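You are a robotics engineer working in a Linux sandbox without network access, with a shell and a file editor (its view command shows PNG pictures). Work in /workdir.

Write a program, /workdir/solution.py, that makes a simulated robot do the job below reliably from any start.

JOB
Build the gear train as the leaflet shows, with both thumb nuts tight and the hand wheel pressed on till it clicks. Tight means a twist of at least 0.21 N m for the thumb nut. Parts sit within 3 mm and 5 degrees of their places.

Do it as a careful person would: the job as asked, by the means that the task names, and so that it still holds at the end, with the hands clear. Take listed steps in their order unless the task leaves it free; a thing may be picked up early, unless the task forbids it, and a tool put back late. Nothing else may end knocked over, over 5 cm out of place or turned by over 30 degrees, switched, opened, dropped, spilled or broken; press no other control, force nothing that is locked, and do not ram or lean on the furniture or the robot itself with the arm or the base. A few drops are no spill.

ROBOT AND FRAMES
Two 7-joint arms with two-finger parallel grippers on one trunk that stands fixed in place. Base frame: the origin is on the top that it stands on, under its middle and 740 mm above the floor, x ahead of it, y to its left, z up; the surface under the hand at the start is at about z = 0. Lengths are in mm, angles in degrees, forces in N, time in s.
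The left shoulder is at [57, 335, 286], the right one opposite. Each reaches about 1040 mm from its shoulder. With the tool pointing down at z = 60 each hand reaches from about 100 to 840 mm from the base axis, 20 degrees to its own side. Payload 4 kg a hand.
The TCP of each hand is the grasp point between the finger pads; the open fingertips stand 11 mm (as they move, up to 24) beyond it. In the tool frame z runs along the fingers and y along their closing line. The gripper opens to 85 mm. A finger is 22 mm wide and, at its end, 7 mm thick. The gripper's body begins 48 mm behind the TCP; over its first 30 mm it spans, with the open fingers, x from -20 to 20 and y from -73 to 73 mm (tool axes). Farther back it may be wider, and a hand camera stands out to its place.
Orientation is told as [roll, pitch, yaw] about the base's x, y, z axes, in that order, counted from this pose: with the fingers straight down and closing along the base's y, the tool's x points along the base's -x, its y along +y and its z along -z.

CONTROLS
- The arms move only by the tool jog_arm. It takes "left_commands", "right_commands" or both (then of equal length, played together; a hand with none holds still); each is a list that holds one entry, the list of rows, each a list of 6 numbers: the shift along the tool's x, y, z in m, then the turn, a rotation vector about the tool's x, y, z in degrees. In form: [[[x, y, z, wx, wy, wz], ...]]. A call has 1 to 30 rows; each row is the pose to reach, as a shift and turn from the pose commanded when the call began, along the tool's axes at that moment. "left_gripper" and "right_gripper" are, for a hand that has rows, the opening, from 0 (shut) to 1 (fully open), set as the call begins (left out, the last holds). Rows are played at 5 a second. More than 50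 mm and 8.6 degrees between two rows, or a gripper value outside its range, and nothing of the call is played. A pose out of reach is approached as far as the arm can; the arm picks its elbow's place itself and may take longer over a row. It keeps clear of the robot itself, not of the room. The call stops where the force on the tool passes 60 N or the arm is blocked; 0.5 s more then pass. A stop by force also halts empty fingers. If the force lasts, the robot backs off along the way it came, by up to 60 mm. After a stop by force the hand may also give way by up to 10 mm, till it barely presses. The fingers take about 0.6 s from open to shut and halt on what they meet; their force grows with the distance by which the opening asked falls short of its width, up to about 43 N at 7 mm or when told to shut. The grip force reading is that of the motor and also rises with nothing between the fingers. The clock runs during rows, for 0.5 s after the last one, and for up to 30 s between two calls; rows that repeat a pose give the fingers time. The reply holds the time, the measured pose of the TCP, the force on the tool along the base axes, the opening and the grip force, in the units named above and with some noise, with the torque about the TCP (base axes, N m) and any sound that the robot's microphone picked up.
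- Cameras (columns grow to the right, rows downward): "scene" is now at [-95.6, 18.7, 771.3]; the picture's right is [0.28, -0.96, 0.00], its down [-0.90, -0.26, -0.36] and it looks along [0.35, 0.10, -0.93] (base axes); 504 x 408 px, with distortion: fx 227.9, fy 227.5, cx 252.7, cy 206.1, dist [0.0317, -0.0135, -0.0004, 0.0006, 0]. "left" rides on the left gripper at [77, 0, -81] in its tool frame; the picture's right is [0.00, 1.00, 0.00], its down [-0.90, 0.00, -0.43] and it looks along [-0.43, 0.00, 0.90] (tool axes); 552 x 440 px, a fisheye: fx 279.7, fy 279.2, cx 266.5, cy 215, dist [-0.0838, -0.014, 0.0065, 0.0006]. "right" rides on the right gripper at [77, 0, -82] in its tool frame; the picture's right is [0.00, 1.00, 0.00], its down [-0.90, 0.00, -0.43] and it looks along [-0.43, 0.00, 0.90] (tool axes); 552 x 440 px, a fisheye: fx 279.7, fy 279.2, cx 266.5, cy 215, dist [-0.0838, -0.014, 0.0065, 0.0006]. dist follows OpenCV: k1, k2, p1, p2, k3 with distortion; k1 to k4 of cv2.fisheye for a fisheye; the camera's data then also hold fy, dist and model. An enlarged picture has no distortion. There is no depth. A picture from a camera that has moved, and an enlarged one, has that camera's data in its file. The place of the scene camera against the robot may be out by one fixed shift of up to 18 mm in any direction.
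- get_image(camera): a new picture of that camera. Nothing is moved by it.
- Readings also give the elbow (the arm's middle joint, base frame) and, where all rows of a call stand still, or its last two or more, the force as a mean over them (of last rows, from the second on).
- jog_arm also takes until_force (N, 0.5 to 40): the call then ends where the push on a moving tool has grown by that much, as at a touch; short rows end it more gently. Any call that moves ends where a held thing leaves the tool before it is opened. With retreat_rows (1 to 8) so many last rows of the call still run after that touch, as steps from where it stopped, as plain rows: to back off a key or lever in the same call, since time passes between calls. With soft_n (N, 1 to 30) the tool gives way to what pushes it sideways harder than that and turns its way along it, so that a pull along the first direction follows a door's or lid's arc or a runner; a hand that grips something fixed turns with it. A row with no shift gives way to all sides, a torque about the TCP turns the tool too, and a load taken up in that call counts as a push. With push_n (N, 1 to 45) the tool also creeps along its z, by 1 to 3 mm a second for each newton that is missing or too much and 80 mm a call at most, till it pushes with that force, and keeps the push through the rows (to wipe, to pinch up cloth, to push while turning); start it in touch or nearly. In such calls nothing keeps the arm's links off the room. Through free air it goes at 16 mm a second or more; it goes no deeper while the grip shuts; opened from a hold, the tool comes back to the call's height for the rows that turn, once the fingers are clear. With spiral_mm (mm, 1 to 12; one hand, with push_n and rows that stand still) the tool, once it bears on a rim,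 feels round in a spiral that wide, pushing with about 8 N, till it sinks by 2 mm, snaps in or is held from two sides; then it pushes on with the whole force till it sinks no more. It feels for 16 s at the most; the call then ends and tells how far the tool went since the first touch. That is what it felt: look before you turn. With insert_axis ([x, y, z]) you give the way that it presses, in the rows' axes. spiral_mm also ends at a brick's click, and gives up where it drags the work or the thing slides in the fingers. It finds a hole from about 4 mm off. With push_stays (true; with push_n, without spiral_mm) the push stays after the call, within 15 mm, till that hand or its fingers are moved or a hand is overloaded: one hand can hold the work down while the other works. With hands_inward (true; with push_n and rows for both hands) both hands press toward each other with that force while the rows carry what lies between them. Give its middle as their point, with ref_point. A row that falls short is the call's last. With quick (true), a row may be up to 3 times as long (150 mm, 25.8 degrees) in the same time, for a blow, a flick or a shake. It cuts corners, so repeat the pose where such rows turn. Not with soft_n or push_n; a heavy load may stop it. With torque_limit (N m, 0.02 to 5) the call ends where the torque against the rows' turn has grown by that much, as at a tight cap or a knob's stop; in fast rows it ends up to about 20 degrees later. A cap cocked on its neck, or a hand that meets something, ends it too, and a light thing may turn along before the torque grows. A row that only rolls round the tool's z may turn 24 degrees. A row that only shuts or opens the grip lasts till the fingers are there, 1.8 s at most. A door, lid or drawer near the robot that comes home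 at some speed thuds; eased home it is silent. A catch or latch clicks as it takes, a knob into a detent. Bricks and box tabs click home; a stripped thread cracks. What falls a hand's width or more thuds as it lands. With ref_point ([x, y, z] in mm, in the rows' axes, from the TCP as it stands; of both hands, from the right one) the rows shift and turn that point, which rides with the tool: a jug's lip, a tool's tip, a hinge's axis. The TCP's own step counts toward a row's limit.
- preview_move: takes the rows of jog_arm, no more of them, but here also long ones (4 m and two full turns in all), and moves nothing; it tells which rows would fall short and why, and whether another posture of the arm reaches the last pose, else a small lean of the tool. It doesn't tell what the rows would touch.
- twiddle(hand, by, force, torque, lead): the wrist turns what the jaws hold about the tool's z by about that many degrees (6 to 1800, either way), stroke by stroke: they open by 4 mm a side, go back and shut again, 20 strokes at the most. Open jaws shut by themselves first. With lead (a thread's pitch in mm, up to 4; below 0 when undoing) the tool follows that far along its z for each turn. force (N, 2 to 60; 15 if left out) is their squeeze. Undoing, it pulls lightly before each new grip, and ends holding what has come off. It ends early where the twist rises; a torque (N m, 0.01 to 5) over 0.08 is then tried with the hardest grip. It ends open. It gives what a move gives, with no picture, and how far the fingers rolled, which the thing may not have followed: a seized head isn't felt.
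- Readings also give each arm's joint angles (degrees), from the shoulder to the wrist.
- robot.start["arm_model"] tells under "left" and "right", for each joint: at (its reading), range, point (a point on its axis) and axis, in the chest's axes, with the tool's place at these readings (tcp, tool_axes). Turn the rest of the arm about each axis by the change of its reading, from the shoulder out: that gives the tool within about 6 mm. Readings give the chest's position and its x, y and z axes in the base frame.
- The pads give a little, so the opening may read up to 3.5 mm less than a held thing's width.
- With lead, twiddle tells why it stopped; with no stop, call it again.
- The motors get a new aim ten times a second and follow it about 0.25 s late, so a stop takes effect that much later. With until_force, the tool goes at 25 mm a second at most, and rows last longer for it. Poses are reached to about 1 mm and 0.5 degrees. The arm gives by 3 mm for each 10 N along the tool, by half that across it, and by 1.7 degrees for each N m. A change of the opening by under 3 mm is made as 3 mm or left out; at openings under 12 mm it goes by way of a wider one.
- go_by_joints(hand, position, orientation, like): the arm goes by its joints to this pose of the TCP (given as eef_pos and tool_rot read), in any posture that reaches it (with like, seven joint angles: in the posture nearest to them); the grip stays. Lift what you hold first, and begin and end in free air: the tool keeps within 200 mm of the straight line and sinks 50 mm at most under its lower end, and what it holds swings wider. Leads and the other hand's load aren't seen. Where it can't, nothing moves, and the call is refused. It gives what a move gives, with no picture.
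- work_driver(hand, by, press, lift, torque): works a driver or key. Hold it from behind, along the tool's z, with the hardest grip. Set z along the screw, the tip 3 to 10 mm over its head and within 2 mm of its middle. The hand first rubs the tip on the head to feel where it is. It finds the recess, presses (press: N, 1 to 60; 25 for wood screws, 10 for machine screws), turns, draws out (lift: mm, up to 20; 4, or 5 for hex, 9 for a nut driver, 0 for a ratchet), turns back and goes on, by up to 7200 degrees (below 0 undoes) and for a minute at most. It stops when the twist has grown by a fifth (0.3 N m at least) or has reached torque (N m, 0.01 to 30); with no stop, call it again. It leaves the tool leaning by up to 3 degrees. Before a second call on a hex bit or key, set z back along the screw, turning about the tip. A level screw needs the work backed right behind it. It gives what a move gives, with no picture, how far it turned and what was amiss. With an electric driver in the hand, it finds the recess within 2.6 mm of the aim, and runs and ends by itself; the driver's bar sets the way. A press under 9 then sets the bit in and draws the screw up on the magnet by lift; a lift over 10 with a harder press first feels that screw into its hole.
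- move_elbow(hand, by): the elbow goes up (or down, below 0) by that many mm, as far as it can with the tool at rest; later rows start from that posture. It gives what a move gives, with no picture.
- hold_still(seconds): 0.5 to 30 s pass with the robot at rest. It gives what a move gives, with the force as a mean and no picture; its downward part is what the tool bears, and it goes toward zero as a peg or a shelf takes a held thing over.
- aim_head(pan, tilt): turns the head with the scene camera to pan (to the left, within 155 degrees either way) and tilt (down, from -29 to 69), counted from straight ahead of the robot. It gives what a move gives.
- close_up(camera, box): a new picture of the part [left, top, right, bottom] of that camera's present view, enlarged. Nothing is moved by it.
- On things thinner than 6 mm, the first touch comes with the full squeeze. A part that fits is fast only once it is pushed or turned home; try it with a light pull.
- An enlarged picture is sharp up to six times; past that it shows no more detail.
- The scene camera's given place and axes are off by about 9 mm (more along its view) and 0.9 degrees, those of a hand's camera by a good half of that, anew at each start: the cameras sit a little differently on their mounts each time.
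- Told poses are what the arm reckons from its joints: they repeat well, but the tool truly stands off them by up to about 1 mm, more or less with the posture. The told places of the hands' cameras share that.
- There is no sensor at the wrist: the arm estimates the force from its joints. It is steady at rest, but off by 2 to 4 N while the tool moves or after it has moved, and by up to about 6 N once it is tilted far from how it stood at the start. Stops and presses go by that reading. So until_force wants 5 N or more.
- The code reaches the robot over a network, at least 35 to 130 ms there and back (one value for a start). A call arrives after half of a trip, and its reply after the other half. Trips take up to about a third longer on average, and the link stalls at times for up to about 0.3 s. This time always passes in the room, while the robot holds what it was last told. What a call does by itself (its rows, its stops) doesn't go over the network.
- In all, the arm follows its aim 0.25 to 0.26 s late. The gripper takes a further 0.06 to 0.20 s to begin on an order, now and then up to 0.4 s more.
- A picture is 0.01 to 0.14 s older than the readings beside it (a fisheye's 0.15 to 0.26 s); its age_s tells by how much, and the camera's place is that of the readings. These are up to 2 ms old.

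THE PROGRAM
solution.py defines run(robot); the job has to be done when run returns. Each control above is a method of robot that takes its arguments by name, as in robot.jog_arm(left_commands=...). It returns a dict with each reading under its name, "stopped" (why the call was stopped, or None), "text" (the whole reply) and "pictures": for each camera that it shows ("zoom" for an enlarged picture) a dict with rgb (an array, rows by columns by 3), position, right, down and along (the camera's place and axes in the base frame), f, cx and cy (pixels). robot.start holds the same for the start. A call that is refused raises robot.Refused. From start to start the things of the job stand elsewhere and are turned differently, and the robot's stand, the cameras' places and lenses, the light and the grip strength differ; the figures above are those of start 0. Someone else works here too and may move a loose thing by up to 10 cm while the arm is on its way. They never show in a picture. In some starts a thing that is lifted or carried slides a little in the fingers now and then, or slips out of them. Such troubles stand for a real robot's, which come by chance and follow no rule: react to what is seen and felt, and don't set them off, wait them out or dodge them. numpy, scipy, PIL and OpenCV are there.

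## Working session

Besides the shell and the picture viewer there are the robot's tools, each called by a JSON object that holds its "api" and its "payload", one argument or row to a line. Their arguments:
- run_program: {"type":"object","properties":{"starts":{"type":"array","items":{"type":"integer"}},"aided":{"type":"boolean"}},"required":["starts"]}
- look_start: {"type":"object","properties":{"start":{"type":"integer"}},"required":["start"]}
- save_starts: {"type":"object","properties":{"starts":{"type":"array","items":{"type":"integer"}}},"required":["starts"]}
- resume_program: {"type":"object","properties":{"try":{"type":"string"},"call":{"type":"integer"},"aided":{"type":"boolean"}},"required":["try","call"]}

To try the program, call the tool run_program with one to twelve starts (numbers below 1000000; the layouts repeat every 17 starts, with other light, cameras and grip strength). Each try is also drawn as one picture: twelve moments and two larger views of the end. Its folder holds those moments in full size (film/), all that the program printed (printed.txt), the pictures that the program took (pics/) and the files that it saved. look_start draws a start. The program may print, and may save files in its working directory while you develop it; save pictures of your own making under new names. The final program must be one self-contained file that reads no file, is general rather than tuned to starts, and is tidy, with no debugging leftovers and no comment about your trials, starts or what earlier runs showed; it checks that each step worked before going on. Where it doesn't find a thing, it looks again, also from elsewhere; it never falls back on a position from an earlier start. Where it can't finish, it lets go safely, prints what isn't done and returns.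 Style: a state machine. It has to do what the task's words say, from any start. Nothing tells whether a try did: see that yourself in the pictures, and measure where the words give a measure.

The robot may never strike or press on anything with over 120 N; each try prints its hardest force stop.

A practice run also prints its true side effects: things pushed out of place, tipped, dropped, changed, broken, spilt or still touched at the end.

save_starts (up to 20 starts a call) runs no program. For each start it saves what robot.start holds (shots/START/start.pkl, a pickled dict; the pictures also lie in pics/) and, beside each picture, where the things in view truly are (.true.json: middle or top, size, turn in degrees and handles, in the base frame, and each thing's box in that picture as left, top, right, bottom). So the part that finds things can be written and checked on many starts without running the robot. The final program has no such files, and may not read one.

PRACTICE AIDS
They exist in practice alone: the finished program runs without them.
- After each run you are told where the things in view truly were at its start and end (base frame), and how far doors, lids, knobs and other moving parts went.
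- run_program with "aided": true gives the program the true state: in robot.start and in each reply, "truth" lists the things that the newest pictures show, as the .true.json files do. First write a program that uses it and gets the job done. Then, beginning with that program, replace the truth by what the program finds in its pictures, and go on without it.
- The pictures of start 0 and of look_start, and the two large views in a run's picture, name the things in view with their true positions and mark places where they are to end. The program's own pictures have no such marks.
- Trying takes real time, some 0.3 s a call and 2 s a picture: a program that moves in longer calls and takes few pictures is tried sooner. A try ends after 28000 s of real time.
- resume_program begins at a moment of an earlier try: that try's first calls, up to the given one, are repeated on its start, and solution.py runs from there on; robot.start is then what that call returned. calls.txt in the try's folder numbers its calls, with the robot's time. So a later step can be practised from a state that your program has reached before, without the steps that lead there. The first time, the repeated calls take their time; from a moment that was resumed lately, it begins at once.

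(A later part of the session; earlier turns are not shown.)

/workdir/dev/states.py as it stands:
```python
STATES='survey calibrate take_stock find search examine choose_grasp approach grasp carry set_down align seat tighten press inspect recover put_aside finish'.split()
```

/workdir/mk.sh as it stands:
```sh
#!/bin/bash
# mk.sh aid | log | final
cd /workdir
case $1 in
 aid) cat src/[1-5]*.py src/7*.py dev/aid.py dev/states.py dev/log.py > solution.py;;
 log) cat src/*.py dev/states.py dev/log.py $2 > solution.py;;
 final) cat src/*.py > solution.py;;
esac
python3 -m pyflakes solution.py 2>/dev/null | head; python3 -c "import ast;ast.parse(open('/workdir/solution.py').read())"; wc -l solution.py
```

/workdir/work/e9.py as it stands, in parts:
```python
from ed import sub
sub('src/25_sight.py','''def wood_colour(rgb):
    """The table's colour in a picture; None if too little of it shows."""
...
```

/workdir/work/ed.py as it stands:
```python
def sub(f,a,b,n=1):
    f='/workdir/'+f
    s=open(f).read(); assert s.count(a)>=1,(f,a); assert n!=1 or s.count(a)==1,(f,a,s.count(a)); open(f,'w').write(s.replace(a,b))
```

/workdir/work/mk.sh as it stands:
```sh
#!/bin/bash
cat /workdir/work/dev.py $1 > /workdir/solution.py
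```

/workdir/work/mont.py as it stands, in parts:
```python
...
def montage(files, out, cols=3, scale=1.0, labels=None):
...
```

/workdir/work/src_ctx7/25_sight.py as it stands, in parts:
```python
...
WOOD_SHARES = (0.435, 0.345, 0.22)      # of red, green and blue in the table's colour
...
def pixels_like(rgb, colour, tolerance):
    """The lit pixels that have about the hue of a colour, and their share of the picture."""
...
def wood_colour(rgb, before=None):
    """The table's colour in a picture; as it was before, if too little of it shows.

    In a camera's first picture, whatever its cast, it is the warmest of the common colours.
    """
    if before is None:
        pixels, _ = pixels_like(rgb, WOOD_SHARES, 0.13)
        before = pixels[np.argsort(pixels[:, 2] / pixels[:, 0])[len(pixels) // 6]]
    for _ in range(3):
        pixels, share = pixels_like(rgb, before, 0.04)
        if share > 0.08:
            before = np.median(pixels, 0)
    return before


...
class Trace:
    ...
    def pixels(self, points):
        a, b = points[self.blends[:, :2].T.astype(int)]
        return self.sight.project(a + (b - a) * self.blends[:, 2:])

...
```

{"api": "run_program", "payload": {
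  "starts": [177,178,179,180,181,182,183,184,185,186,187,188]
}}

```text
start 177: the program ran to its end; ended at 1031 s after 435 calls; force stops 0; side effects: none; picture: runs/028_start177/film.png
truly, at the start (base frame, mm): red gear middle [462.0, 255.0, 20.0], turned -41.0 degrees; yellow gear middle [167.0, 189.0, 20.0], turned -60.0 degrees; green gear middle [321.0, 301.0, 15.0], turned -167.0 degrees; short spacer middle [576.0, 302.0, 5.0], turned -73.0 degrees; blue pinion middle [2.0, -109.0, 32.0], turned -71.0 degrees; long pillar middle [227.0, -84.0, 21.0], turned 13.0 degrees; long pillar middle [381.0, 2.0, 21.0], turned -177.0 degrees; bearing bridge middle [361.0, 64.0, 19.0], turned -135.0 degrees; thumb nut middle [233.0, 228.0, 8.0], turned -50.0 degrees; thumb nut middle [111.0, 112.0, 8.0], turned -78.0 degrees; hand wheel middle [209.0, -179.0, 11.0], turned -114.0 degrees; leaflet middle [508.0, -68.0, 133.0], turned -134.0 degrees; cordless heat gun power switch middle [694.0, -314.0, 195.0], turned to -12.0 degrees (shut -12.0, open 12.0)
truly, at the end (base frame, mm): red gear middle [339.0, 162.0, 32.0], turned 23.0 degrees; yellow gear middle [313.0, 137.0, 32.0], turned -89.0 degrees; green gear middle [288.0, 111.0, 37.0], turned -118.0 degrees; blue pinion middle [262.0, 86.0, 44.0], turned -151.0 degrees; long pillar middle [231.0, 54.0, 31.0], turned -48.0 degrees; long pillar middle [370.0, 193.0, 31.0], turned -118.0 degrees; bearing bridge middle [301.0, 124.0, 56.0], turned -135.0 degrees; thumb nut middle [370.0, 193.0, 66.0], turned -78.0 degrees; thumb nut middle [231.0, 54.0, 66.0], turned -101.0 degrees; hand wheel middle [262.0, 86.0, 77.0], turned -174.0 degrees; filament spool middle [283.0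, -735.0, 33.0], turned 45.0 degrees
truly, parts that move: cordless heat gun power switch turns from -12 (shut) to 12 (open) degrees: -12 at the start, -12 to -12 on the way, -12 at the end
thumb nut: the fingers closed to 0.0 mm

start 178: the program ran to its end; ended at 1024 s after 427 calls; force stops 0; side effects: none; picture: runs/028_start178/film.png
truly, at the start (base frame, mm): red gear middle [467.0, 246.0, 20.0], turned -90.0 degrees; yellow gear middle [352.0, 276.0, 20.0], turned 71.0 degrees; green gear middle [164.0, 104.0, 15.0], turned 132.0 degrees; short spacer middle [649.0, 197.0, 5.0], turned 16.0 degrees; blue pinion middle [208.0, 150.0, 32.0], turned -31.0 degrees; long pillar middle [26.0, -81.0, 21.0], turned 120.0 degrees; long pillar middle [131.0, 26.0, 21.0], turned -67.0 degrees; bearing bridge middle [361.0, 64.0, 19.0], turned -135.0 degrees; thumb nut middle [241.0, -138.0, 8.0], turned -116.0 degrees; thumb nut middle [290.0, -89.0, 8.0], turned -94.0 degrees; hand wheel middle [30.0, -206.0, 11.0], turned 131.0 degrees; leaflet middle [506.0, -79.0, 133.0], turned -136.0 degrees; cordless heat gun power switch middle [694.0, -314.0, 195.0], turned to -12.0 degrees (shut -12.0, open 12.0)
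truly, at the end (base frame, mm): red gear middle [339.0, 162.0, 32.0], turned -34.0 degrees; yellow gear middle [314.0, 136.0, 32.0], turned 135.0 degrees; green gear middle [288.0, 111.0, 37.0], turned 118.0 degrees; blue pinion middle [262.0, 86.0, 44.0], turned -49.0 degrees; long pillar middle [231.0, 54.0, 31.0], turned 94.0 degrees; long pillar middle [370.0, 193.0, 31.0], turned -97.0 degrees; bearing bridge middle [301.0, 124.0, 56.0], turned -135.0 degrees; thumb nut middle [231.0, 54.0, 66.0], turned 161.0 degrees; thumb nut middle [370.0, 193.0, 66.0], turned -179.0 degrees; hand wheel middle [262.0, 86.0, 77.0], turned -154.0 degrees; filament spool middle [283.0, -735.0, 33.0], turned 45.0 degrees
truly, parts that move: cordless heat gun power switch turns from -12 (shut) to 12 (open) degrees: -12 at the start, -12 to -12 on the way, -12 at the end

start 179: the program ran to its end; ended at 1103 s after 464 calls; force stops 0; side effects: none; picture: runs/028_start179/film.png
truly, at the start (base frame, mm): red gear middle [158.0, 223.0, 20.0], turned -38.0 degrees; yellow gear middle [384.0, 184.0, 20.0], turned 23.0 degrees; green gear middle [477.0, 246.0, 15.0], turned 128.0 degrees; short spacer middle [289.0, 264.0, 5.0], turned 56.0 degrees; blue pinion middle [179.0, 160.0, 32.0], turned 38.0 degrees; long pillar middle [272.0, -106.0, 21.0], turned -38.0 degrees; long pillar middle [185.0, -149.0, 21.0], turned 96.0 degrees; bearing bridge middle [290.0, -7.0, 19.0], turned -135.0 degrees; thumb nut middle [148.0, -239.0, 8.0], turned -17.0 degrees; thumb nut middle [-3.0, -268.0, 8.0], turned -29.0 degrees; hand wheel middle [64.0, 62.0, 11.0], turned -118.0 degrees; leaflet middle [436.0, -129.0, 133.0], turned -133.0 degrees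; cordless heat gun power switch middle [623.0, -385.0, 195.0], turned to -12.0 degrees (shut -12.0, open 12.0); cordless heat gun middle [605.0, -426.0, 99.0], turned -115.0 degrees; pliers middle [741.0, -175.0, 18.0], turned 45.0 degrees
truly, at the end (base frame, mm): red gear middle [268.0, 91.0, 32.0], turned -68.0 degrees; yellow gear middle [243.0, 66.0, 32.0], turned 21.0 degrees; green gear middle [217.0, 41.0, 37.0], turned 19.0 degrees; short spacer middle [217.0, 40.0, 17.0], turned 15.0 degrees; blue pinion middle [192.0, 15.0, 44.0], turned 9.0 degrees; long pillar middle [299.0, 123.0, 31.0], turned -112.0 degrees; long pillar middle [161.0, -16.0, 31.0], turned 35.0 degrees; bearing bridge middle [230.0, 54.0, 56.0], turned -135.0 degrees; thumb nut middle [299.0, 122.0, 66.0], turned 11.0 degrees; thumb nut middle [161.0, -16.0, 66.0], turned 46.0 degrees; hand wheel middle [192.0, 15.0, 77.0], turned -138.0 degrees; filament spool middle [212.0, -806.0, 33.0], turned 45.0 degrees; build plate middle [404.0, -658.0, 20.0], turned 45.0 degrees
truly, parts that move: cordless heat gun power switch turns from -12 (shut) to 12 (open) degrees: -12 at the start, -12 to -12 on the way, -12 at the end

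start 180: the program ran to its end; ended at 1207 s after 547 calls; force stops 0; side effects: none; picture: runs/028_start180/film.png
truly, at the start (base frame, mm): red gear middle [502.0, 298.0, 20.0], turned 93.0 degrees; yellow gear middle [233.0, 219.0, 20.0], turned -130.0 degrees; green gear middle [238.0, 407.0, 15.0], turned -33.0 degrees; short spacer middle [498.0, 159.0, 5.0], turned 54.0 degrees; blue pinion middle [136.0, 41.0, 32.0], turned 164.0 degrees; long pillar middle [437.0, 53.0, 21.0], turned -146.0 degrees; long pillar middle [18.0, -114.0, 21.0], turned 17.0 degrees; bearing bridge middle [361.0, 64.0, 19.0], turned -135.0 degrees; thumb nut middle [254.0, -81.0, 8.0], turned -105.0 degrees; thumb nut middle [87.0, -27.0, 8.0], turned 71.0 degrees; hand wheel middle [199.0, -107.0, 11.0], turned 41.0 degrees; leaflet middle [501.0, -77.0, 133.0], turned -135.0 degrees; cordless heat gun power switch middle [694.0, -314.0, 195.0], turned to -12.0 degrees (shut -12.0, open 12.0); cordless heat gun middle [675.0, -355.0, 99.0], turned -115.0 degrees
truly, at the end (base frame, mm): red gear middle [339.0, 162.0, 32.0], turned 157.0 degrees; yellow gear middle [313.0, 137.0, 32.0], turned -148.0 degrees; green gear middle [288.0, 111.0, 37.0], turned -69.0 degrees; short spacer middle [288.0, 111.0, 17.0], turned 56.0 degrees; blue pinion middle [262.0, 86.0, 44.0], turned 146.0 degrees; long pillar middle [232.0, 54.0, 31.0], turned 138.0 degrees; long pillar middle [370.0, 193.0, 31.0], turned -179.0 degrees; bearing bridge middle [301.0, 124.0, 56.0], turned -135.0 degrees; thumb nut middle [370.0, 193.0, 66.0], turned -108.0 degrees; thumb nut middle [231.0, 54.0, 66.0], turned 21.0 degrees; hand wheel middle [262.0, 86.0, 77.0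], turned -19.0 degrees; filament spool middle [283.0, -735.0, 33.0], turned 45.0 degrees
truly, parts that move: cordless heat gun power switch turns from -12 (shut) to 12 (open) degrees: -12 at the start, -12 to -12 on the way, -12 at the end
long pillar: the right arm was stopped in row 4 (right hand): the held thing left the tool

start 181: the program ran to its end; ended at 1009 s after 418 calls; force stops 0; side effects: none; picture: runs/028_start181/film.png
truly, at the start (base frame, mm): red gear middle [122.0, 182.0, 20.0], turned 4.0 degrees; yellow gear middle [198.0, 262.0, 20.0], turned -30.0 degrees; green gear middle [313.0, 367.0, 15.0], turned -124.0 degrees; short spacer middle [400.0, 30.0, 5.0], turned 129.0 degrees; blue pinion middle [43.0, -180.0, 32.0], turned -162.0 degrees; long pillar middle [258.0, 217.0, 21.0], turned -69.0 degrees; long pillar middle [184.0, -25.0, 27.0], turned -92.0 degrees; bearing bridge middle [361.0, 64.0, 19.0], turned -135.0 degrees; thumb nut middle [365.0, -15.0, 8.0], turned -70.0 degrees; thumb nut middle [263.0, -201.0, 8.0], turned 24.0 degrees; hand wheel middle [98.0, 98.0, 11.0], turned -178.0 degrees; leaflet middle [514.0, -68.0, 133.0], turned -134.0 degrees
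truly, at the end (base frame, mm): red gear middle [339.0, 162.0, 32.0], turned -26.0 degrees; yellow gear middle [313.0, 137.0, 32.0], turned -65.0 degrees; green gear middle [288.0, 111.0, 37.0], turned -93.0 degrees; short spacer middle [288.0, 111.0, 17.0], turned 68.0 degrees; blue pinion middle [263.0, 85.0, 44.0], turned -165.0 degrees; long pillar middle [370.0, 193.0, 31.0], turned -102.0 degrees; long pillar middle [232.0, 54.0, 31.0], turned -70.0 degrees; bearing bridge middle [300.0, 124.0, 56.0], turned -135.0 degrees; thumb nut middle [370.0, 193.0, 66.0], turned -160.0 degrees; thumb nut middle [231.0, 54.0, 66.0], turned 6.0 degrees; hand wheel middle [262.0, 85.0, 77.0], turned 136.0 degrees; filament spool middle [283.0, -735.0, 33.0], turned 45.0 degrees
truly, parts that move: cordless heat gun power switch turns from -12 (shut) to 12 (open) degrees: -12 at the start, -12 to -12 on the way, -12 at the end

start 182: the program ran to its end; ended at 901 s after 362 calls; force stops 0; side effects: none; picture: runs/028_start182/film.png
truly, at the start (base frame, mm): red gear middle [421.0, 345.0, 20.0], turned -49.0 degrees; yellow gear middle [459.0, 427.0, 20.0], turned -180.0 degrees; green gear middle [258.0, 262.0, 15.0], turned 114.0 degrees; short spacer middle [423.0, 266.0, 5.0], turned 136.0 degrees; blue pinion middle [187.0, 177.0, 32.0], turned -10.0 degrees; long pillar middle [102.0, 121.0, 21.0], turned 4.0 degrees; long pillar middle [366.0, -14.0, 21.0], turned -68.0 degrees; bearing bridge middle [361.0, 64.0, 19.0], turned -135.0 degrees; thumb nut middle [432.0, 49.0, 8.0], turned 48.0 degrees; thumb nut middle [283.0, -65.0, 8.0], turned -13.0 degrees; hand wheel middle [113.0, -3.0, 11.0], turned -171.0 degrees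; leaflet middle [501.0, -77.0, 133.0], turned -135.0 degrees
truly, at the end (base frame, mm): red gear middle [339.0, 162.0, 32.0], turned -2.0 degrees; yellow gear middle [313.0, 137.0, 32.0], turned -153.0 degrees; green gear middle [288.0, 111.0, 37.0], turned 79.0 degrees; short spacer middle [287.0, 111.0, 17.0], turned -148.0 degrees; blue pinion middle [262.0, 85.0, 44.0], turned -40.0 degrees; long pillar middle [232.0, 54.0, 31.0], turned -40.0 degrees; long pillar middle [370.0, 194.0, 31.0], turned -127.0 degrees; bearing bridge middle [301.0, 124.0, 56.0], turned -135.0 degrees; thumb nut middle [370.0, 193.0, 66.0], turned -33.0 degrees; thumb nut middle [231.0, 54.0, 66.0], turned -50.0 degrees; hand wheel middle [262.0, 85.0, 77.0], turned -171.0 degrees; filament spool middle [283.0, -735.0, 33.0], turned 45.0 degrees
truly, parts that move: cordless heat gun power switch turns from -12 (shut) to 12 (open) degrees: -12 at the start, -12 to -12 on the way, -12 at the end

start 183: the program ran to its end; ended at 969 s after 409 calls; force stops 0; side effects: none; picture: runs/028_start183/film.png
truly, at the start (base frame, mm): red gear middle [413.0, 397.0, 20.0], turned -112.0 degrees; yellow gear middle [524.0, 175.0, 20.0], turned -134.0 degrees; green gear middle [425.0, 261.0, 15.0], turned 136.0 degrees; short spacer middle [497.0, 238.0, 5.0], turned -7.0 degrees; blue pinion middle [107.0, -203.0, 32.0], turned -163.0 degrees; long pillar middle [267.0, -60.0, 21.0], turned 31.0 degrees; long pillar middle [144.0, -152.0, 21.0], turned -119.0 degrees; bearing bridge middle [361.0, 64.0, 19.0], turned -135.0 degrees; thumb nut middle [226.0, -97.0, 8.0], turned -119.0 degrees; thumb nut middle [123.0, 34.0, 8.0], turned -50.0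 degrees; hand wheel middle [195.0, 163.0, 11.0], turned -32.0 degrees; leaflet middle [417.0, -105.0, 133.0], turned -137.0 degrees; cordless heat gun power switch middle [694.0, -314.0, 195.0], turned to -12.0 degrees (shut -12.0, open 12.0); cordless heat gun middle [675.0, -355.0, 99.0], turned -115.0 degrees
truly, at the end (base frame, mm): red gear middle [339.0, 162.0, 32.0], turned -81.0 degrees; yellow gear middle [313.0, 137.0, 32.0], turned -67.0 degrees; green gear middle [288.0, 111.0, 37.0], turned -157.0 degrees; short spacer middle [288.0, 111.0, 17.0], turned 54.0 degrees; blue pinion middle [263.0, 85.0, 44.0], turned 106.0 degrees; long pillar middle [370.0, 193.0, 31.0], turned 161.0 degrees; long pillar middle [232.0, 54.0, 31.0], turned 177.0 degrees; bearing bridge middle [301.0, 124.0, 56.0], turned -135.0 degrees; thumb nut middle [370.0, 193.0, 66.0], turned 137.0 degrees; thumb nut middle [231.0, 54.0, 66.0], turned -77.0 degrees; hand wheel middle [263.0, 85.0, 77.0], turned -62.0 degrees; filament spool middle [283.0, -735.0, 33.0], turned 45.0 degrees
truly, parts that move: cordless heat gun power switch turns from -12 (shut) to 12 (open) degrees: -12 at the start, -12 to -12 on the way, -12 at the end

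start 184: the program ran to its end; ended at 237 s after 144 calls; force stops 0; side effects: none; picture: runs/028_start184/film.png
truly, at the start (base frame, mm): red gear middle [148.0, 284.0, 20.0], turned 40.0 degrees; yellow gear middle [565.0, 216.0, 20.0], turned 8.0 degrees; green gear middle [451.0, 285.0, 15.0], turned -26.0 degrees; short spacer middle [467.0, 170.0, 5.0], turned -113.0 degrees; blue pinion middle [77.0, 104.0, 32.0], turned -127.0 degrees; long pillar middle [205.0, 167.0, 21.0], turned -168.0 degrees; long pillar middle [105.0, -154.0, 21.0], turned -116.0 degrees; bearing bridge middle [361.0, 64.0, 19.0], turned -135.0 degrees; thumb nut middle [126.0, 176.0, 8.0], turned -88.0 degrees; thumb nut middle [268.0, 229.0, 8.0], turned 89.0 degrees; hand wheel middle [269.0, -77.0, 11.0], turned 170.0 degrees; leaflet middle [494.0, -91.0, 133.0], turned -134.0 degrees
truly, at the end (base frame, mm): red gear middle [339.0, 162.0, 32.0], turned -22.0 degrees; yellow gear middle [565.0, 216.0, 20.0], turned 8.0 degrees; green gear middle [451.0, 285.0, 15.0], turned -26.0 degrees; short spacer middle [467.0, 170.0, 5.0], turned -113.0 degrees; blue pinion middle [77.0, 104.0, 32.0], turned -127.0 degrees; long pillar middle [205.0, 167.0, 21.0], turned -168.0 degrees; long pillar middle [105.0, -154.0, 21.0], turned -116.0 degrees; bearing bridge middle [361.0, 64.0, 19.0], turned -135.0 degrees; thumb nut middle [126.0, 176.0, 8.0], turned -88.0 degrees; thumb nut middle [268.0, 229.0, 8.0], turned 89.0 degrees; hand wheel middle [269.0, -77.0, 11.0], turned 170.0 degrees; filament spool middle [283.0, -735.0, 33.0], turned 45.0 degrees
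truly, parts that move: cordless heat gun power switch turns from -12 (shut) to 12 (open) degrees: -12 at the start, -12 to -12 on the way, -12 at the end
red gear: it has turned in the fingers
red gear: the right arm was stopped in row 3 (right hand): the arm was blocked (hand on something outside)
red gear: the right arm was stopped in row 3 (right hand): the arm was blocked (hand on something outside)
red gear: the right arm was stopped in row 3 (right hand): the arm was blocked (hand on something outside)
red gear: the right arm was stopped in row 3 (right hand): the arm was blocked (hand on something outside)
red gear: the right arm was stopped in row 3 (right hand): the arm was blocked (hand on something outside)
red gear: the right arm was stopped in row 3 (right hand): the arm was blocked (hand on something outside)
red gear: the right arm was stopped in row 3 (right hand): the arm was blocked (hand on something outside)
red gear: the right arm was stopped in row 3 (right hand): the arm was blocked (hand on something outside)
red gear: the right arm was stopped in row 3 (right hand): the arm was blocked (hand on something outside)
red gear: the right arm was stopped in row 3 (right hand): the arm was blocked (hand on something outside)
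red gear: the right arm was stopped in row 3 (right hand): the arm was blocked (hand on something outside)
red gear: the right arm was stopped in row 3 (right hand): the arm was blocked (hand on something outside)
red gear: the right arm was stopped in row 3 (right hand): the arm was blocked (hand on something outside)
red gear: the right arm was stopped in row 3 (right hand): the arm was blocked (hand on something outside)
Not done: red gear, yellow gear, short spacer, green gear, blue pinion, long pillar, long pillar, bearing bridge, thumb nut, thumb nut, hand wheel

start 185: the program ran to its end; ended at 1362 s after 896 calls; force stops 0; side effects: none; picture: runs/028_start185/film.png
truly, at the start (base frame, mm): red gear middle [486.0, 225.0, 20.0], turned -88.0 degrees; yellow gear middle [237.0, 183.0, 20.0], turned 30.0 degrees; green gear middle [599.0, 300.0, 15.0], turned -91.0 degrees; short spacer middle [296.0, 254.0, 5.0], turned -107.0 degrees; blue pinion middle [66.0, -150.0, 32.0], turned -94.0 degrees; long pillar middle [270.0, -132.0, 21.0], turned -97.0 degrees; long pillar middle [181.0, 141.0, 21.0], turned -37.0 degrees; bearing bridge middle [361.0, 64.0, 19.0], turned -135.0 degrees; thumb nut middle [250.0, -74.0, 8.0], turned 78.0 degrees; thumb nut middle [113.0, 32.0, 8.0], turned 52.0 degrees; hand wheel middle [372.0, -14.0, 11.0], turned -2.0 degrees; leaflet middle [501.0, -77.0, 133.0], turned -135.0 degrees
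truly, at the end (base frame, mm): red gear middle [486.0, 225.0, 20.0], turned -88.0 degrees; yellow gear middle [237.0, 183.0, 20.0], turned 30.0 degrees; green gear middle [599.0, 300.0, 15.0], turned -91.0 degrees; short spacer middle [296.0, 254.0, 5.0], turned -107.0 degrees; blue pinion middle [66.0, -150.0, 32.0], turned -94.0 degrees; long pillar middle [270.0, -132.0, 21.0], turned -97.0 degrees; long pillar middle [181.0, 141.0, 21.0], turned -37.0 degrees; bearing bridge middle [361.0, 64.0, 19.0], turned -135.0 degrees; thumb nut middle [250.0, -74.0, 8.0], turned 78.0 degrees; thumb nut middle [113.0, 32.0, 8.0], turned 52.0 degrees; hand wheel middle [372.0, -14.0, 11.0], turned -2.0 degrees; filament spool middle [283.0, -735.0, 33.0], turned 45.0 degrees
truly, parts that move: cordless heat gun power switch turns from -12 (shut) to 12 (open) degrees: -12 at the start, -12 to -12 on the way, -12 at the end
red gear: the plate is not to be seen
red gear: the plate is not to be seen
red gear: the plate is not to be seen
red gear: the plate is not to be seen
red gear: the plate is not to be seen
red gear: the plate is not to be seen
red gear: the plate is not to be seen
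red gear: the plate is not to be seen
red gear: the plate is not to be seen
red gear: the plate is not to be seen
red gear: the plate is not to be seen
red gear: the plate is not to be seen
red gear: the plate is not to be seen
red gear: the plate is not to be seen
red gear: the plate is not to be seen
Not done: red gear, yellow gear, short spacer, green gear, blue pinion, long pillar, long pillar, bearing bridge, thumb nut, thumb nut, hand wheel

start 186: the program ran to its end; ended at 1026 s after 433 calls; force stops 0; side effects: none; picture: runs/028_start186/film.png
truly, at the start (base frame, mm): red gear middle [636.0, 251.0, 20.0], turned -102.0 degrees; yellow gear middle [438.0, 333.0, 20.0], turned -88.0 degrees; green gear middle [499.0, 444.0, 15.0], turned 156.0 degrees; short spacer middle [290.0, 376.0, 5.0], turned 7.0 degrees; blue pinion middle [84.0, 134.0, 32.0], turned -97.0 degrees; long pillar middle [481.0, 156.0, 21.0], turned -33.0 degrees; long pillar middle [187.0, -160.0, 21.0], turned 135.0 degrees; bearing bridge middle [361.0, 134.0, 19.0], turned -135.0 degrees; thumb nut middle [177.0, 253.0, 8.0], turned 148.0 degrees; thumb nut middle [235.0, -35.0, 8.0], turned 49.0 degrees; hand wheel middle [56.0, -108.0, 11.0], turned 80.0 degrees; leaflet middle [485.0, -27.0, 133.0], turned -136.0 degrees; cordless heat gun power switch middle [694.0, -243.0, 195.0], turned to -12.0 degrees (shut -12.0, open 12.0)
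truly, at the end (base frame, mm): red gear middle [339.0, 232.0, 32.0], turned -56.0 degrees; yellow gear middle [313.0, 207.0, 32.0], turned -42.0 degrees; green gear middle [288.0, 182.0, 37.0], turned -175.0 degrees; short spacer middle [288.0, 182.0, 17.0], turned 50.0 degrees; blue pinion middle [262.0, 157.0, 44.0], turned -145.0 degrees; long pillar middle [370.0, 264.0, 31.0], turned -110.0 degrees; long pillar middle [231.0, 125.0, 31.0], turned 72.0 degrees; bearing bridge middle [301.0, 195.0, 56.0], turned -135.0 degrees; thumb nut middle [370.0, 264.0, 66.0], turned 121.0 degrees; thumb nut middle [231.0, 125.0, 66.0], turned 28.0 degrees; hand wheel middle [262.0, 157.0, 77.0], turned -134.0 degrees; filament spool middle [283.0, -665.0, 33.0], turned 45.0 degrees
truly, parts that move: cordless heat gun power switch turns from -12 (shut) to 12 (open) degrees: -12 at the start, -12 to -12 on the way, -12 at the end

start 187: the program ran to its end; ended at 1026 s after 529 calls; force stops 0; side effects: none; picture: runs/028_start187/film.png
truly, at the start (base frame, mm): red gear middle [150.0, 290.0, 20.0], turned -40.0 degrees; yellow gear middle [336.0, 273.0, 20.0], turned 40.0 degrees; green gear middle [461.0, 193.0, 15.0], turned 94.0 degrees; short spacer middle [235.0, 225.0, 5.0], turned -158.0 degrees; blue pinion middle [39.0, 121.0, 32.0], turned 21.0 degrees; long pillar middle [133.0, 128.0, 21.0], turned 23.0 degrees; long pillar middle [148.0, -214.0, 21.0], turned 141.0 degrees; bearing bridge middle [290.0, 64.0, 19.0], turned -135.0 degrees; thumb nut middle [170.0, -124.0, 8.0], turned -27.0 degrees; thumb nut middle [14.0, -239.0, 8.0], turned -17.0 degrees; hand wheel middle [216.0, -77.0, 11.0], turned -32.0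 degrees; leaflet middle [492.0, -13.0, 133.0], turned -136.0 degrees; cordless heat gun power switch middle [623.0, -314.0, 195.0], turned to -12.0 degrees (shut -12.0, open 12.0); cordless heat gun middle [605.0, -355.0, 99.0], turned -115.0 degrees
truly, at the end (base frame, mm): red gear middle [268.0, 162.0, 32.0], turned -76.0 degrees; yellow gear middle [243.0, 136.0, 32.0], turned 36.0 degrees; green gear middle [217.0, 111.0, 37.0], turned 59.0 degrees; short spacer middle [217.0, 111.0, 17.0], turned 112.0 degrees; blue pinion middle [192.0, 85.0, 44.0], turned -35.0 degrees; long pillar middle [299.0, 193.0, 31.0], turned -67.0 degrees; long pillar middle [161.0, 54.0, 31.0], turned 81.0 degrees; bearing bridge middle [230.0, 125.0, 59.0], turned -135.0 degrees; thumb nut middle [299.0, 193.0, 67.0], turned -143.0 degrees; thumb nut middle [161.0, 54.0, 73.0], turned 71.0 degrees; hand wheel middle [192.0, 85.0, 77.0], turned -17.0 degrees; filament spool middle [212.0, -735.0, 33.0], turned 45.0 degrees; build plate middle [404.0, -588.0, 20.0], turned 45.0 degrees
truly, parts that move: cordless heat gun power switch turns from -12 (shut) to 12 (open) degrees: -12 at the start, -12 to -12 on the way, -12 at the end
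thumb nut: it is not home
thumb nut: it is not home

start 188: the program ran to its end; ended at 1212 s after 548 calls; force stops 0; side effects: none; picture: runs/028_start188/film.png
truly, at the start (base frame, mm): red gear middle [496.0, 290.0, 20.0], turned -148.0 degrees; yellow gear middle [187.0, 225.0, 20.0], turned 69.0 degrees; green gear middle [424.0, 358.0, 15.0], turned 123.0 degrees; short spacer middle [582.0, 302.0, 5.0], turned 52.0 degrees; blue pinion middle [376.0, -7.0, 32.0], turned -30.0 degrees; long pillar middle [167.0, -178.0, 21.0], turned 56.0 degrees; long pillar middle [135.0, 141.0, 21.0], turned -15.0 degrees; bearing bridge middle [361.0, 64.0, 19.0], turned -135.0 degrees; thumb nut middle [217.0, -140.0, 8.0], turned 106.0 degrees; thumb nut middle [42.0, 65.0, 8.0], turned -146.0 degrees; hand wheel middle [262.0, -93.0, 11.0], turned -70.0 degrees; leaflet middle [504.0, -63.0, 133.0], turned -135.0 degrees; cordless heat gun power switch middle [694.0, -314.0, 195.0], turned to -12.0 degrees (shut -12.0, open 12.0)
truly, at the end (base frame, mm): red gear middle [339.0, 162.0, 32.0], turned -103.0 degrees; yellow gear middle [314.0, 136.0, 32.0], turned 56.0 degrees; green gear middle [288.0, 111.0, 37.0], turned 168.0 degrees; short spacer middle [288.0, 111.0, 17.0], turned 99.0 degrees; blue pinion middle [262.0, 85.0, 44.0], turned -78.0 degrees; long pillar middle [370.0, 192.0, 31.0], turned 164.0 degrees; long pillar middle [231.0, 55.0, 31.0], turned -42.0 degrees; bearing bridge middle [300.0, 124.0, 56.0], turned -135.0 degrees; thumb nut middle [370.0, 193.0, 66.0], turned -132.0 degrees; thumb nut middle [231.0, 54.0, 66.0], turned 18.0 degrees; hand wheel middle [262.0, 85.0, 77.0], turned -24.0 degrees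; filament spool middle [283.0, -735.0, 33.0], turned 45.0 degrees
truly, parts that move: cordless heat gun power switch turns from -12 (shut) to 12 (open) degrees: -12 at the start, -12 to -12 on the way, -12 at the end
thumb nut: the right arm was stopped in row 5 (right hand): the held thing left the tool
```

```bash
cd /workdir; ls runs/028_start184 runs/028_start185/pics | head -70; sed -n '80,112p' runs/028_start184/calls.txt | cut -c1-260
```

```text
runs/028_start184:
calls.txt
film
film.png
pics
printed.txt
solution.py

runs/028_start185/pics:
000_left.json
000_left.png
000_right.json
000_right.png
000_scene.json
000_scene.png
013_scene.json
013_scene.png
014_zoom.json
014_zoom.png
015_zoom.json
015_zoom.png
025_zoom.json
025_zoom.png
031_zoom.json
031_zoom.png
035_zoom.json
035_zoom.png
040_zoom.json
040_zoom.png
044_zoom.json
044_zoom.png
057_zoom.json
057_zoom.png
061_zoom.json
061_zoom.png
066_zoom.json
066_zoom.png
072_zoom.json
072_zoom.png
076_zoom.json
076_zoom.png
084_scene.json
084_scene.png
085_zoom.json
085_zoom.png
086_zoom.json
086_zoom.png
096_zoom.json
096_zoom.png
101_zoom.json
101_zoom.png
105_zoom.json
105_zoom.png
110_zoom.json
110_zoom.png
114_zoom.json
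114_zoom.png
125_zoom.json
125_zoom.png
130_zoom.json
130_zoom.png
134_zoom.json
134_zoom.png
140_zoom.json
140_zoom.png
144_zoom.json
144_zoom.png
151_scene.json
151_scene.png
152_zoom.json
80 122.0 s preview_move
81 123.0 s move_elbow
82 123.2 s preview_move
83 127.8 s jog_arm
84 132.4 s jog_arm
85 133.5 s hold_still
86 133.6 s close_up
87 134.9 s jog_arm
88 138.1 s jog_arm
89 139.3 s hold_still
90 139.4 s close_up
91 140.7 s jog_arm
92 141.7 s jog_arm
93 142.7 s jog_arm
94 145.6 s jog_arm
95 147.4 s jog_arm
96 149.2 s jog_arm
97 149.4 s preview_move
98 151.0 s jog_arm
99 152.0 s jog_arm
100 158.0 s jog_arm
101 159.7 s jog_arm
102 161.1 s jog_arm
103 161.2 s preview_move
104 161.4 s preview_move
105 161.5 s preview_move
106 164.3 s jog_arm
107 165.5 s hold_still
108 165.6 s close_up
109 166.8 s jog_arm
110 170.1 s jog_arm
111 171.2 s hold_still
112 171.3 s close_up
```

```bash
cd /workdir/work; cat mont.py; cat > showp.py <<'E'
import sys,glob,cv2
from mont import montage
run,cols,scale,*idx=sys.argv[1:]
fs=[f for i in idx for f in sorted(glob.glob(f'/workdir/runs/{run}/pics/{int(i):03d}_*.png'))]
montage([cv2.imread(f) for f in fs],'/workdir/work/m.png',int(cols),float(scale),[f.split('/')[-1][:-4] for f in fs])
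E
python3 showp.py 028_start185 5 0.55 0 13 14 25 31 35 40 44 57 61 66 72 76; cat ../runs/028_start185/pics/057_zoom.json
```

```text
import sys, cv2, numpy as np
def montage(files, out, cols=3, scale=1.0, labels=None):
    ims=[cv2.imread(f) if isinstance(f,str) else f for f in files]
    ims=[cv2.resize(i,None,fx=scale,fy=scale,interpolation=cv2.INTER_CUBIC if scale>1 else cv2.INTER_AREA) for i in ims]
    h=max(i.shape[0] for i in ims); w=max(i.shape[1] for i in ims)
    rows=(len(ims)+cols-1)//cols
    M=np.zeros((rows*h,cols*w,3),np.uint8)
    for k,i in enumerate(ims):
        i=i.copy()
        lab=labels[k] if labels else (files[k].split('/')[-1] if isinstance(files[k],str) else str(k))
        cv2.putText(i,lab,(3,14),0,0.5,(0,0,0),3);cv2.putText(i,lab,(3,14),0,0.5,(255,255,255),1)
        M[(k//cols)*h:(k//cols)*h+i.shape[0],(k%cols)*w:(k%cols)*w+i.shape[1]]=i
    cv2.imwrite(out,M)
if __name__=='__main__':
    montage(sys.argv[4:],sys.argv[1],int(sys.argv[2]),float(sys.argv[3]))
{"position": [326.4, 70.4, 206.6], "right": [-0.8598, -0.5106, -0.0036], "down": [-0.4629, 0.7765, 0.4276], "along": [-0.2156, 0.3692, -0.904], "f": 128.7, "cx": 275.8, "cy": 275.8, "age_s": 0.172}
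```

View /workdir/work/m.png

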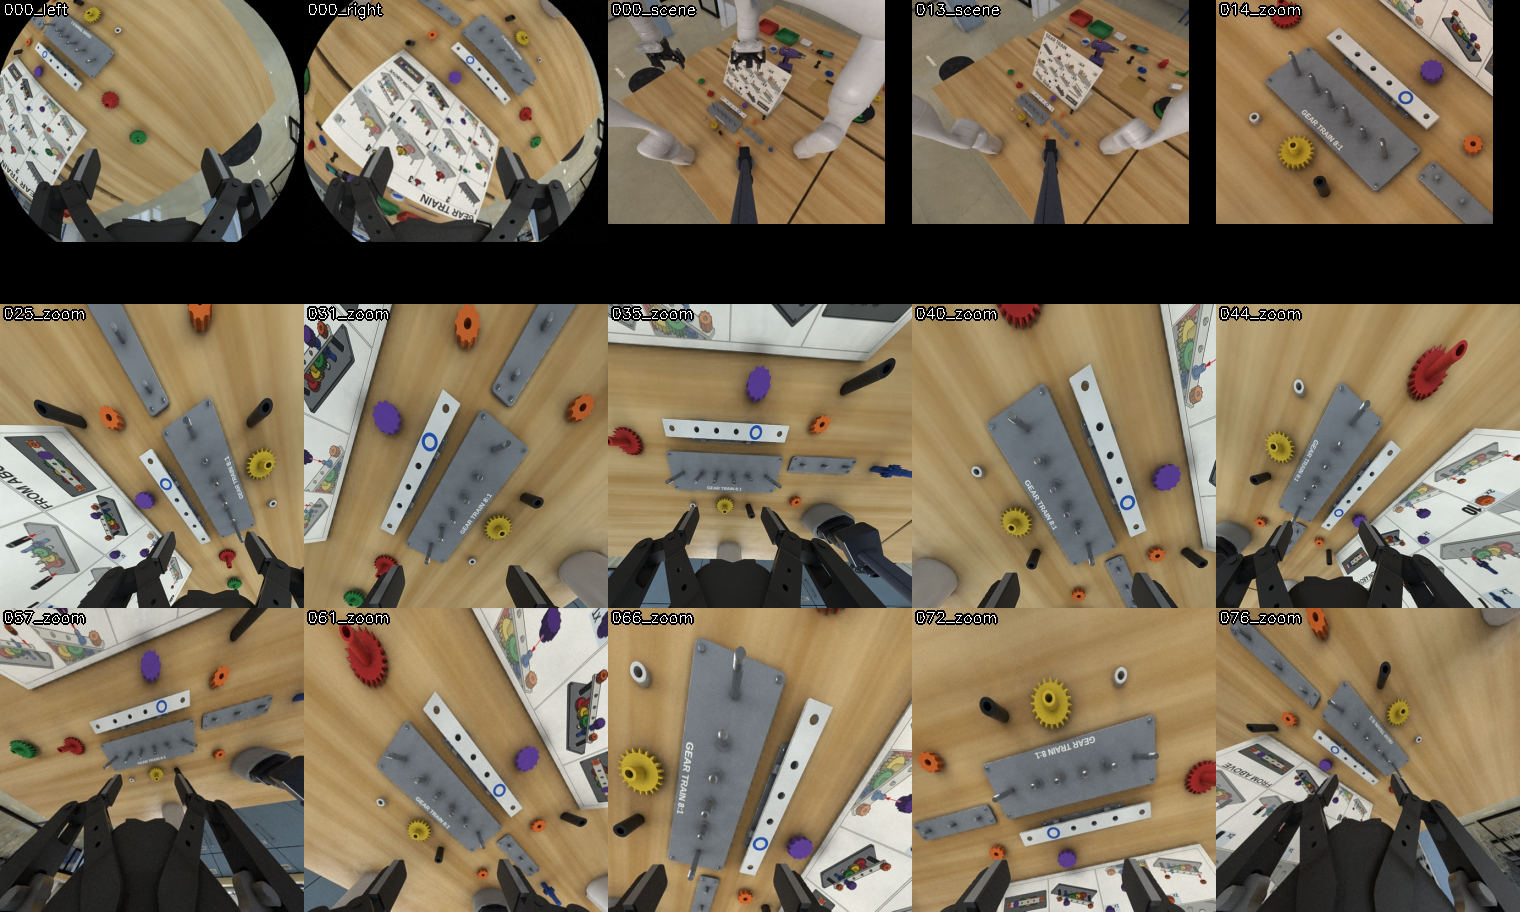

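```bash
cd /workdir/work; cat > t_w.py <<'E'
from lib import *
rd=lambda f:cv2.imread(f)[...,::-1].copy()
d='/workdir/runs/028_start185/pics/'
for c,seq in (('left',(25,31,35,40,44)),('right',(57,61,66,72,76)),('scene',(14,))):
    im=rd(d+f'000_{c}.png'); px,sh=pixels_like(im,WOOD_SHARES,.13); seed=px[np.argsort(px[:,2]/px[:,0])[len(px)//6]]
    w=wood_colour(im); print(c,'seed',seed,sh,w,pixels_like(im,w,.04)[1])
    for i in seq:
        im=rd(d+f'{i:03d}_zoom.png'); w=wood_colour(im,w); print('  ',w,pixels_like(im,w,.04)[1])
E
python3 t_w.py
```

```text
left seed [154. 130.  86.] 0.5385375494071146 [165. 142.  98.] 0.44084321475625826
   [163. 138.  92.] 0.5148078134845621
   [151. 128.  85.] 0.5820730938878387
   [156. 132.  88.] 0.46408317580340264
   [158. 134.  90.] 0.6466078554925436
   [166. 142.  98.] 0.539329972694812
right seed [80. 45. 42.] 0.47187088274044797 [80. 45. 42.] 0.0007246376811594203
   [80. 45. 42.] 0.0001575299306868305
   [80. 45. 42.] 0.0004725897920604915
   [80. 45. 42.] 0.00036756983826927115
   [80. 45. 42.] 0.0001575299306868305
   [80. 45. 42.] 0.0004200798151648813
scene seed [136. 103.  66.] 0.7815126050420168 [148. 115.  75.] 0.44343292872704637
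   [157. 120.  75.] 0.6216153127917834
```

```bash
cd /workdir/work; cat > p4.py <<'E'
from ed import sub
sub('src/25_sight.py','''        before = pixels[np.argsort(pixels[:, 2] / pixels[:, 0])[len(pixels) // 6]]
''','''        coolness = pixels[:, 2] / pixels[:, 0]
        before = np.median(pixels[coolness <= np.percentile(coolness, 35)], 0)
''')
E
python3 p4.py; cat > t_w2.py <<'E'
from lib import *
from multiprocessing import Pool
rd=lambda f:cv2.imread(f)[...,::-1].copy()
def one(f):
    im=rd(f); px,sh=pixels_like(im,WOOD_SHARES,.13); c=px[:,2]/px[:,0]; seed=np.median(px[c<=np.percentile(c,35)],0)
    w=wood_colour(im); return f,pixels_like(im,seed,.04)[1],pixels_like(im,w,.04)[1],w,np.linalg.norm(w/w.sum()-seed/seed.sum()),np.linalg.norm(w/w.sum()-WOOD_SHARES)
if __name__=='__main__':
    fs=glob.glob('/workdir/runs/*/pics/000_*.png')+glob.glob('/workdir/shots/*/pics/*.png')
    with Pool(4) as p: R=p.map(one,fs)
    print(len(R))
    for k,sg in((1,1),(2,1),(4,-1),(5,-1)):
        print(k)
        for r in sorted(R,key=lambda r:sg*r[k])[:5]: print('  ',r[0][9:],np.array([r[1],r[2],r[4]*10,r[5]*10]),r[3])
    S=sorted(R,key=lambda r:r[3].sum()); print([(r[0][9:],r[3]) for r in S[:3]+S[-3:]])
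E
python3 t_w2.py
```

```text
285
1
   shots/36/pics/000_right.png [0.21 0.22 0.1  0.09] [167. 135.  88.]
   shots/5/pics/000_left.png [0.24 0.26 0.16 0.25] [154. 126.  88.]
   runs/028_start183/pics/000_right.png [0.25 0.27 0.14 0.24] [190. 160. 107.]
   runs/023_start149/pics/000_right.png [0.27 0.27 0.03 0.11] [158. 126.  76.]
   shots/7/pics/000_right.png [0.27 0.27 0.04 0.08] [117.  91.  57.]
2
   shots/36/pics/000_right.png [0.21 0.22 0.1  0.09] [167. 135.  88.]
   shots/5/pics/000_left.png [0.24 0.26 0.16 0.25] [154. 126.  88.]
   runs/023_start149/pics/000_right.png [0.27 0.27 0.03 0.11] [158. 126.  76.]
   shots/7/pics/000_right.png [0.27 0.27 0.04 0.08] [117.  91.  57.]
   shots/31/pics/000_scene.png [0.27 0.27 0.02 0.22] [151. 124.  85.]
4
   runs/022_start124/pics/000_right.png [0.49 0.52 0.18 0.49] [189. 164. 120.]
   shots/3/pics/000_right.png [0.4  0.45 0.18 0.33] [201. 171. 118.]
   shots/5/pics/000_right.png [0.5  0.51 0.17 0.39] [210. 177. 128.]
   runs/027_start172/pics/000_right.png [0.31 0.34 0.16 0.39] [191.  160.5 116. ]
   shots/31/pics/000_left.png [0.33 0.39 0.16 0.36] [254. 216. 152.]
5
   runs/026_start164/pics/000_right.png [0.37 0.38 0.04 0.71] [215. 142.  80.]
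   shots/35/pics/000_scene.png [0.36 0.37 0.13 0.56] [163. 147. 106.]
   runs/027_start172/pics/000_scene.png [0.33 0.34 0.12 0.55] [175. 155. 114.]
   runs/026_start162/pics/000_right.png [0.32 0.34 0.13 0.51] [165. 146. 105.]
   runs/022_start124/pics/000_right.png [0.49 0.52 0.18 0.49] [189. 164. 120.]
[('shots/7/pics/000_right.png', array([117.,  91.,  57.])), ('runs/028_start181/pics/000_left.png', array([135., 103.,  63.])), ('shots/2/pics/000_scene.png', array([130., 108.,  74.])), ('runs/022_start128/pics/000_left.png', array([242., 194., 133.])), ('runs/027_start172/pics/000_left.png', array([239., 197., 145.])), ('shots/31/pics/000_left.png', array([254., 216., 152.]))]
```

```bash
cd /workdir; ./mk.sh log; sed -n '112,145p' runs/028_start184/calls.txt | tr '\n' ';'; ls runs/028_start184/pics | grep png | tail -8; cd work; python3 showp.py 028_start184 4 0.6 86 90 108 112
```

```text
2043 solution.py
112 171.3 s close_up;113 172.6 s jog_arm;114 175.5 s jog_arm;115 177.3 s jog_arm;116 179.2 s jog_arm;117 179.3 s preview_move;118 181.7 s jog_arm;119 182.7 s jog_arm;120 184.4 s jog_arm;121 192.4 s jog_arm;122 193.7 s jog_arm;123 195.4 s jog_arm;124 197.1 s jog_arm;125 198.9 s jog_arm;126 200.6 s jog_arm;127 202.4 s jog_arm;128 204.1 s jog_arm;129 205.8 s jog_arm;130 207.5 s jog_arm;131 209.3 s jog_arm;132 211.0 s jog_arm;133 212.7 s jog_arm;134 214.4 s jog_arm;135 216.2 s jog_arm;136 217.9 s jog_arm;137 219.1 s jog_arm;138 221.2 s jog_arm;139 222.4 s jog_arm;140 222.6 s preview_move;141 227.0 s jog_arm;142 231.4 s jog_arm;143 235.6 s jog_arm;144 236.6 s move_elbow;091_zoom.png
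092_zoom.png
093_zoom.png
094_zoom.png
105_zoom.png
109_zoom.png
130_zoom.png
135_zoom.png
```

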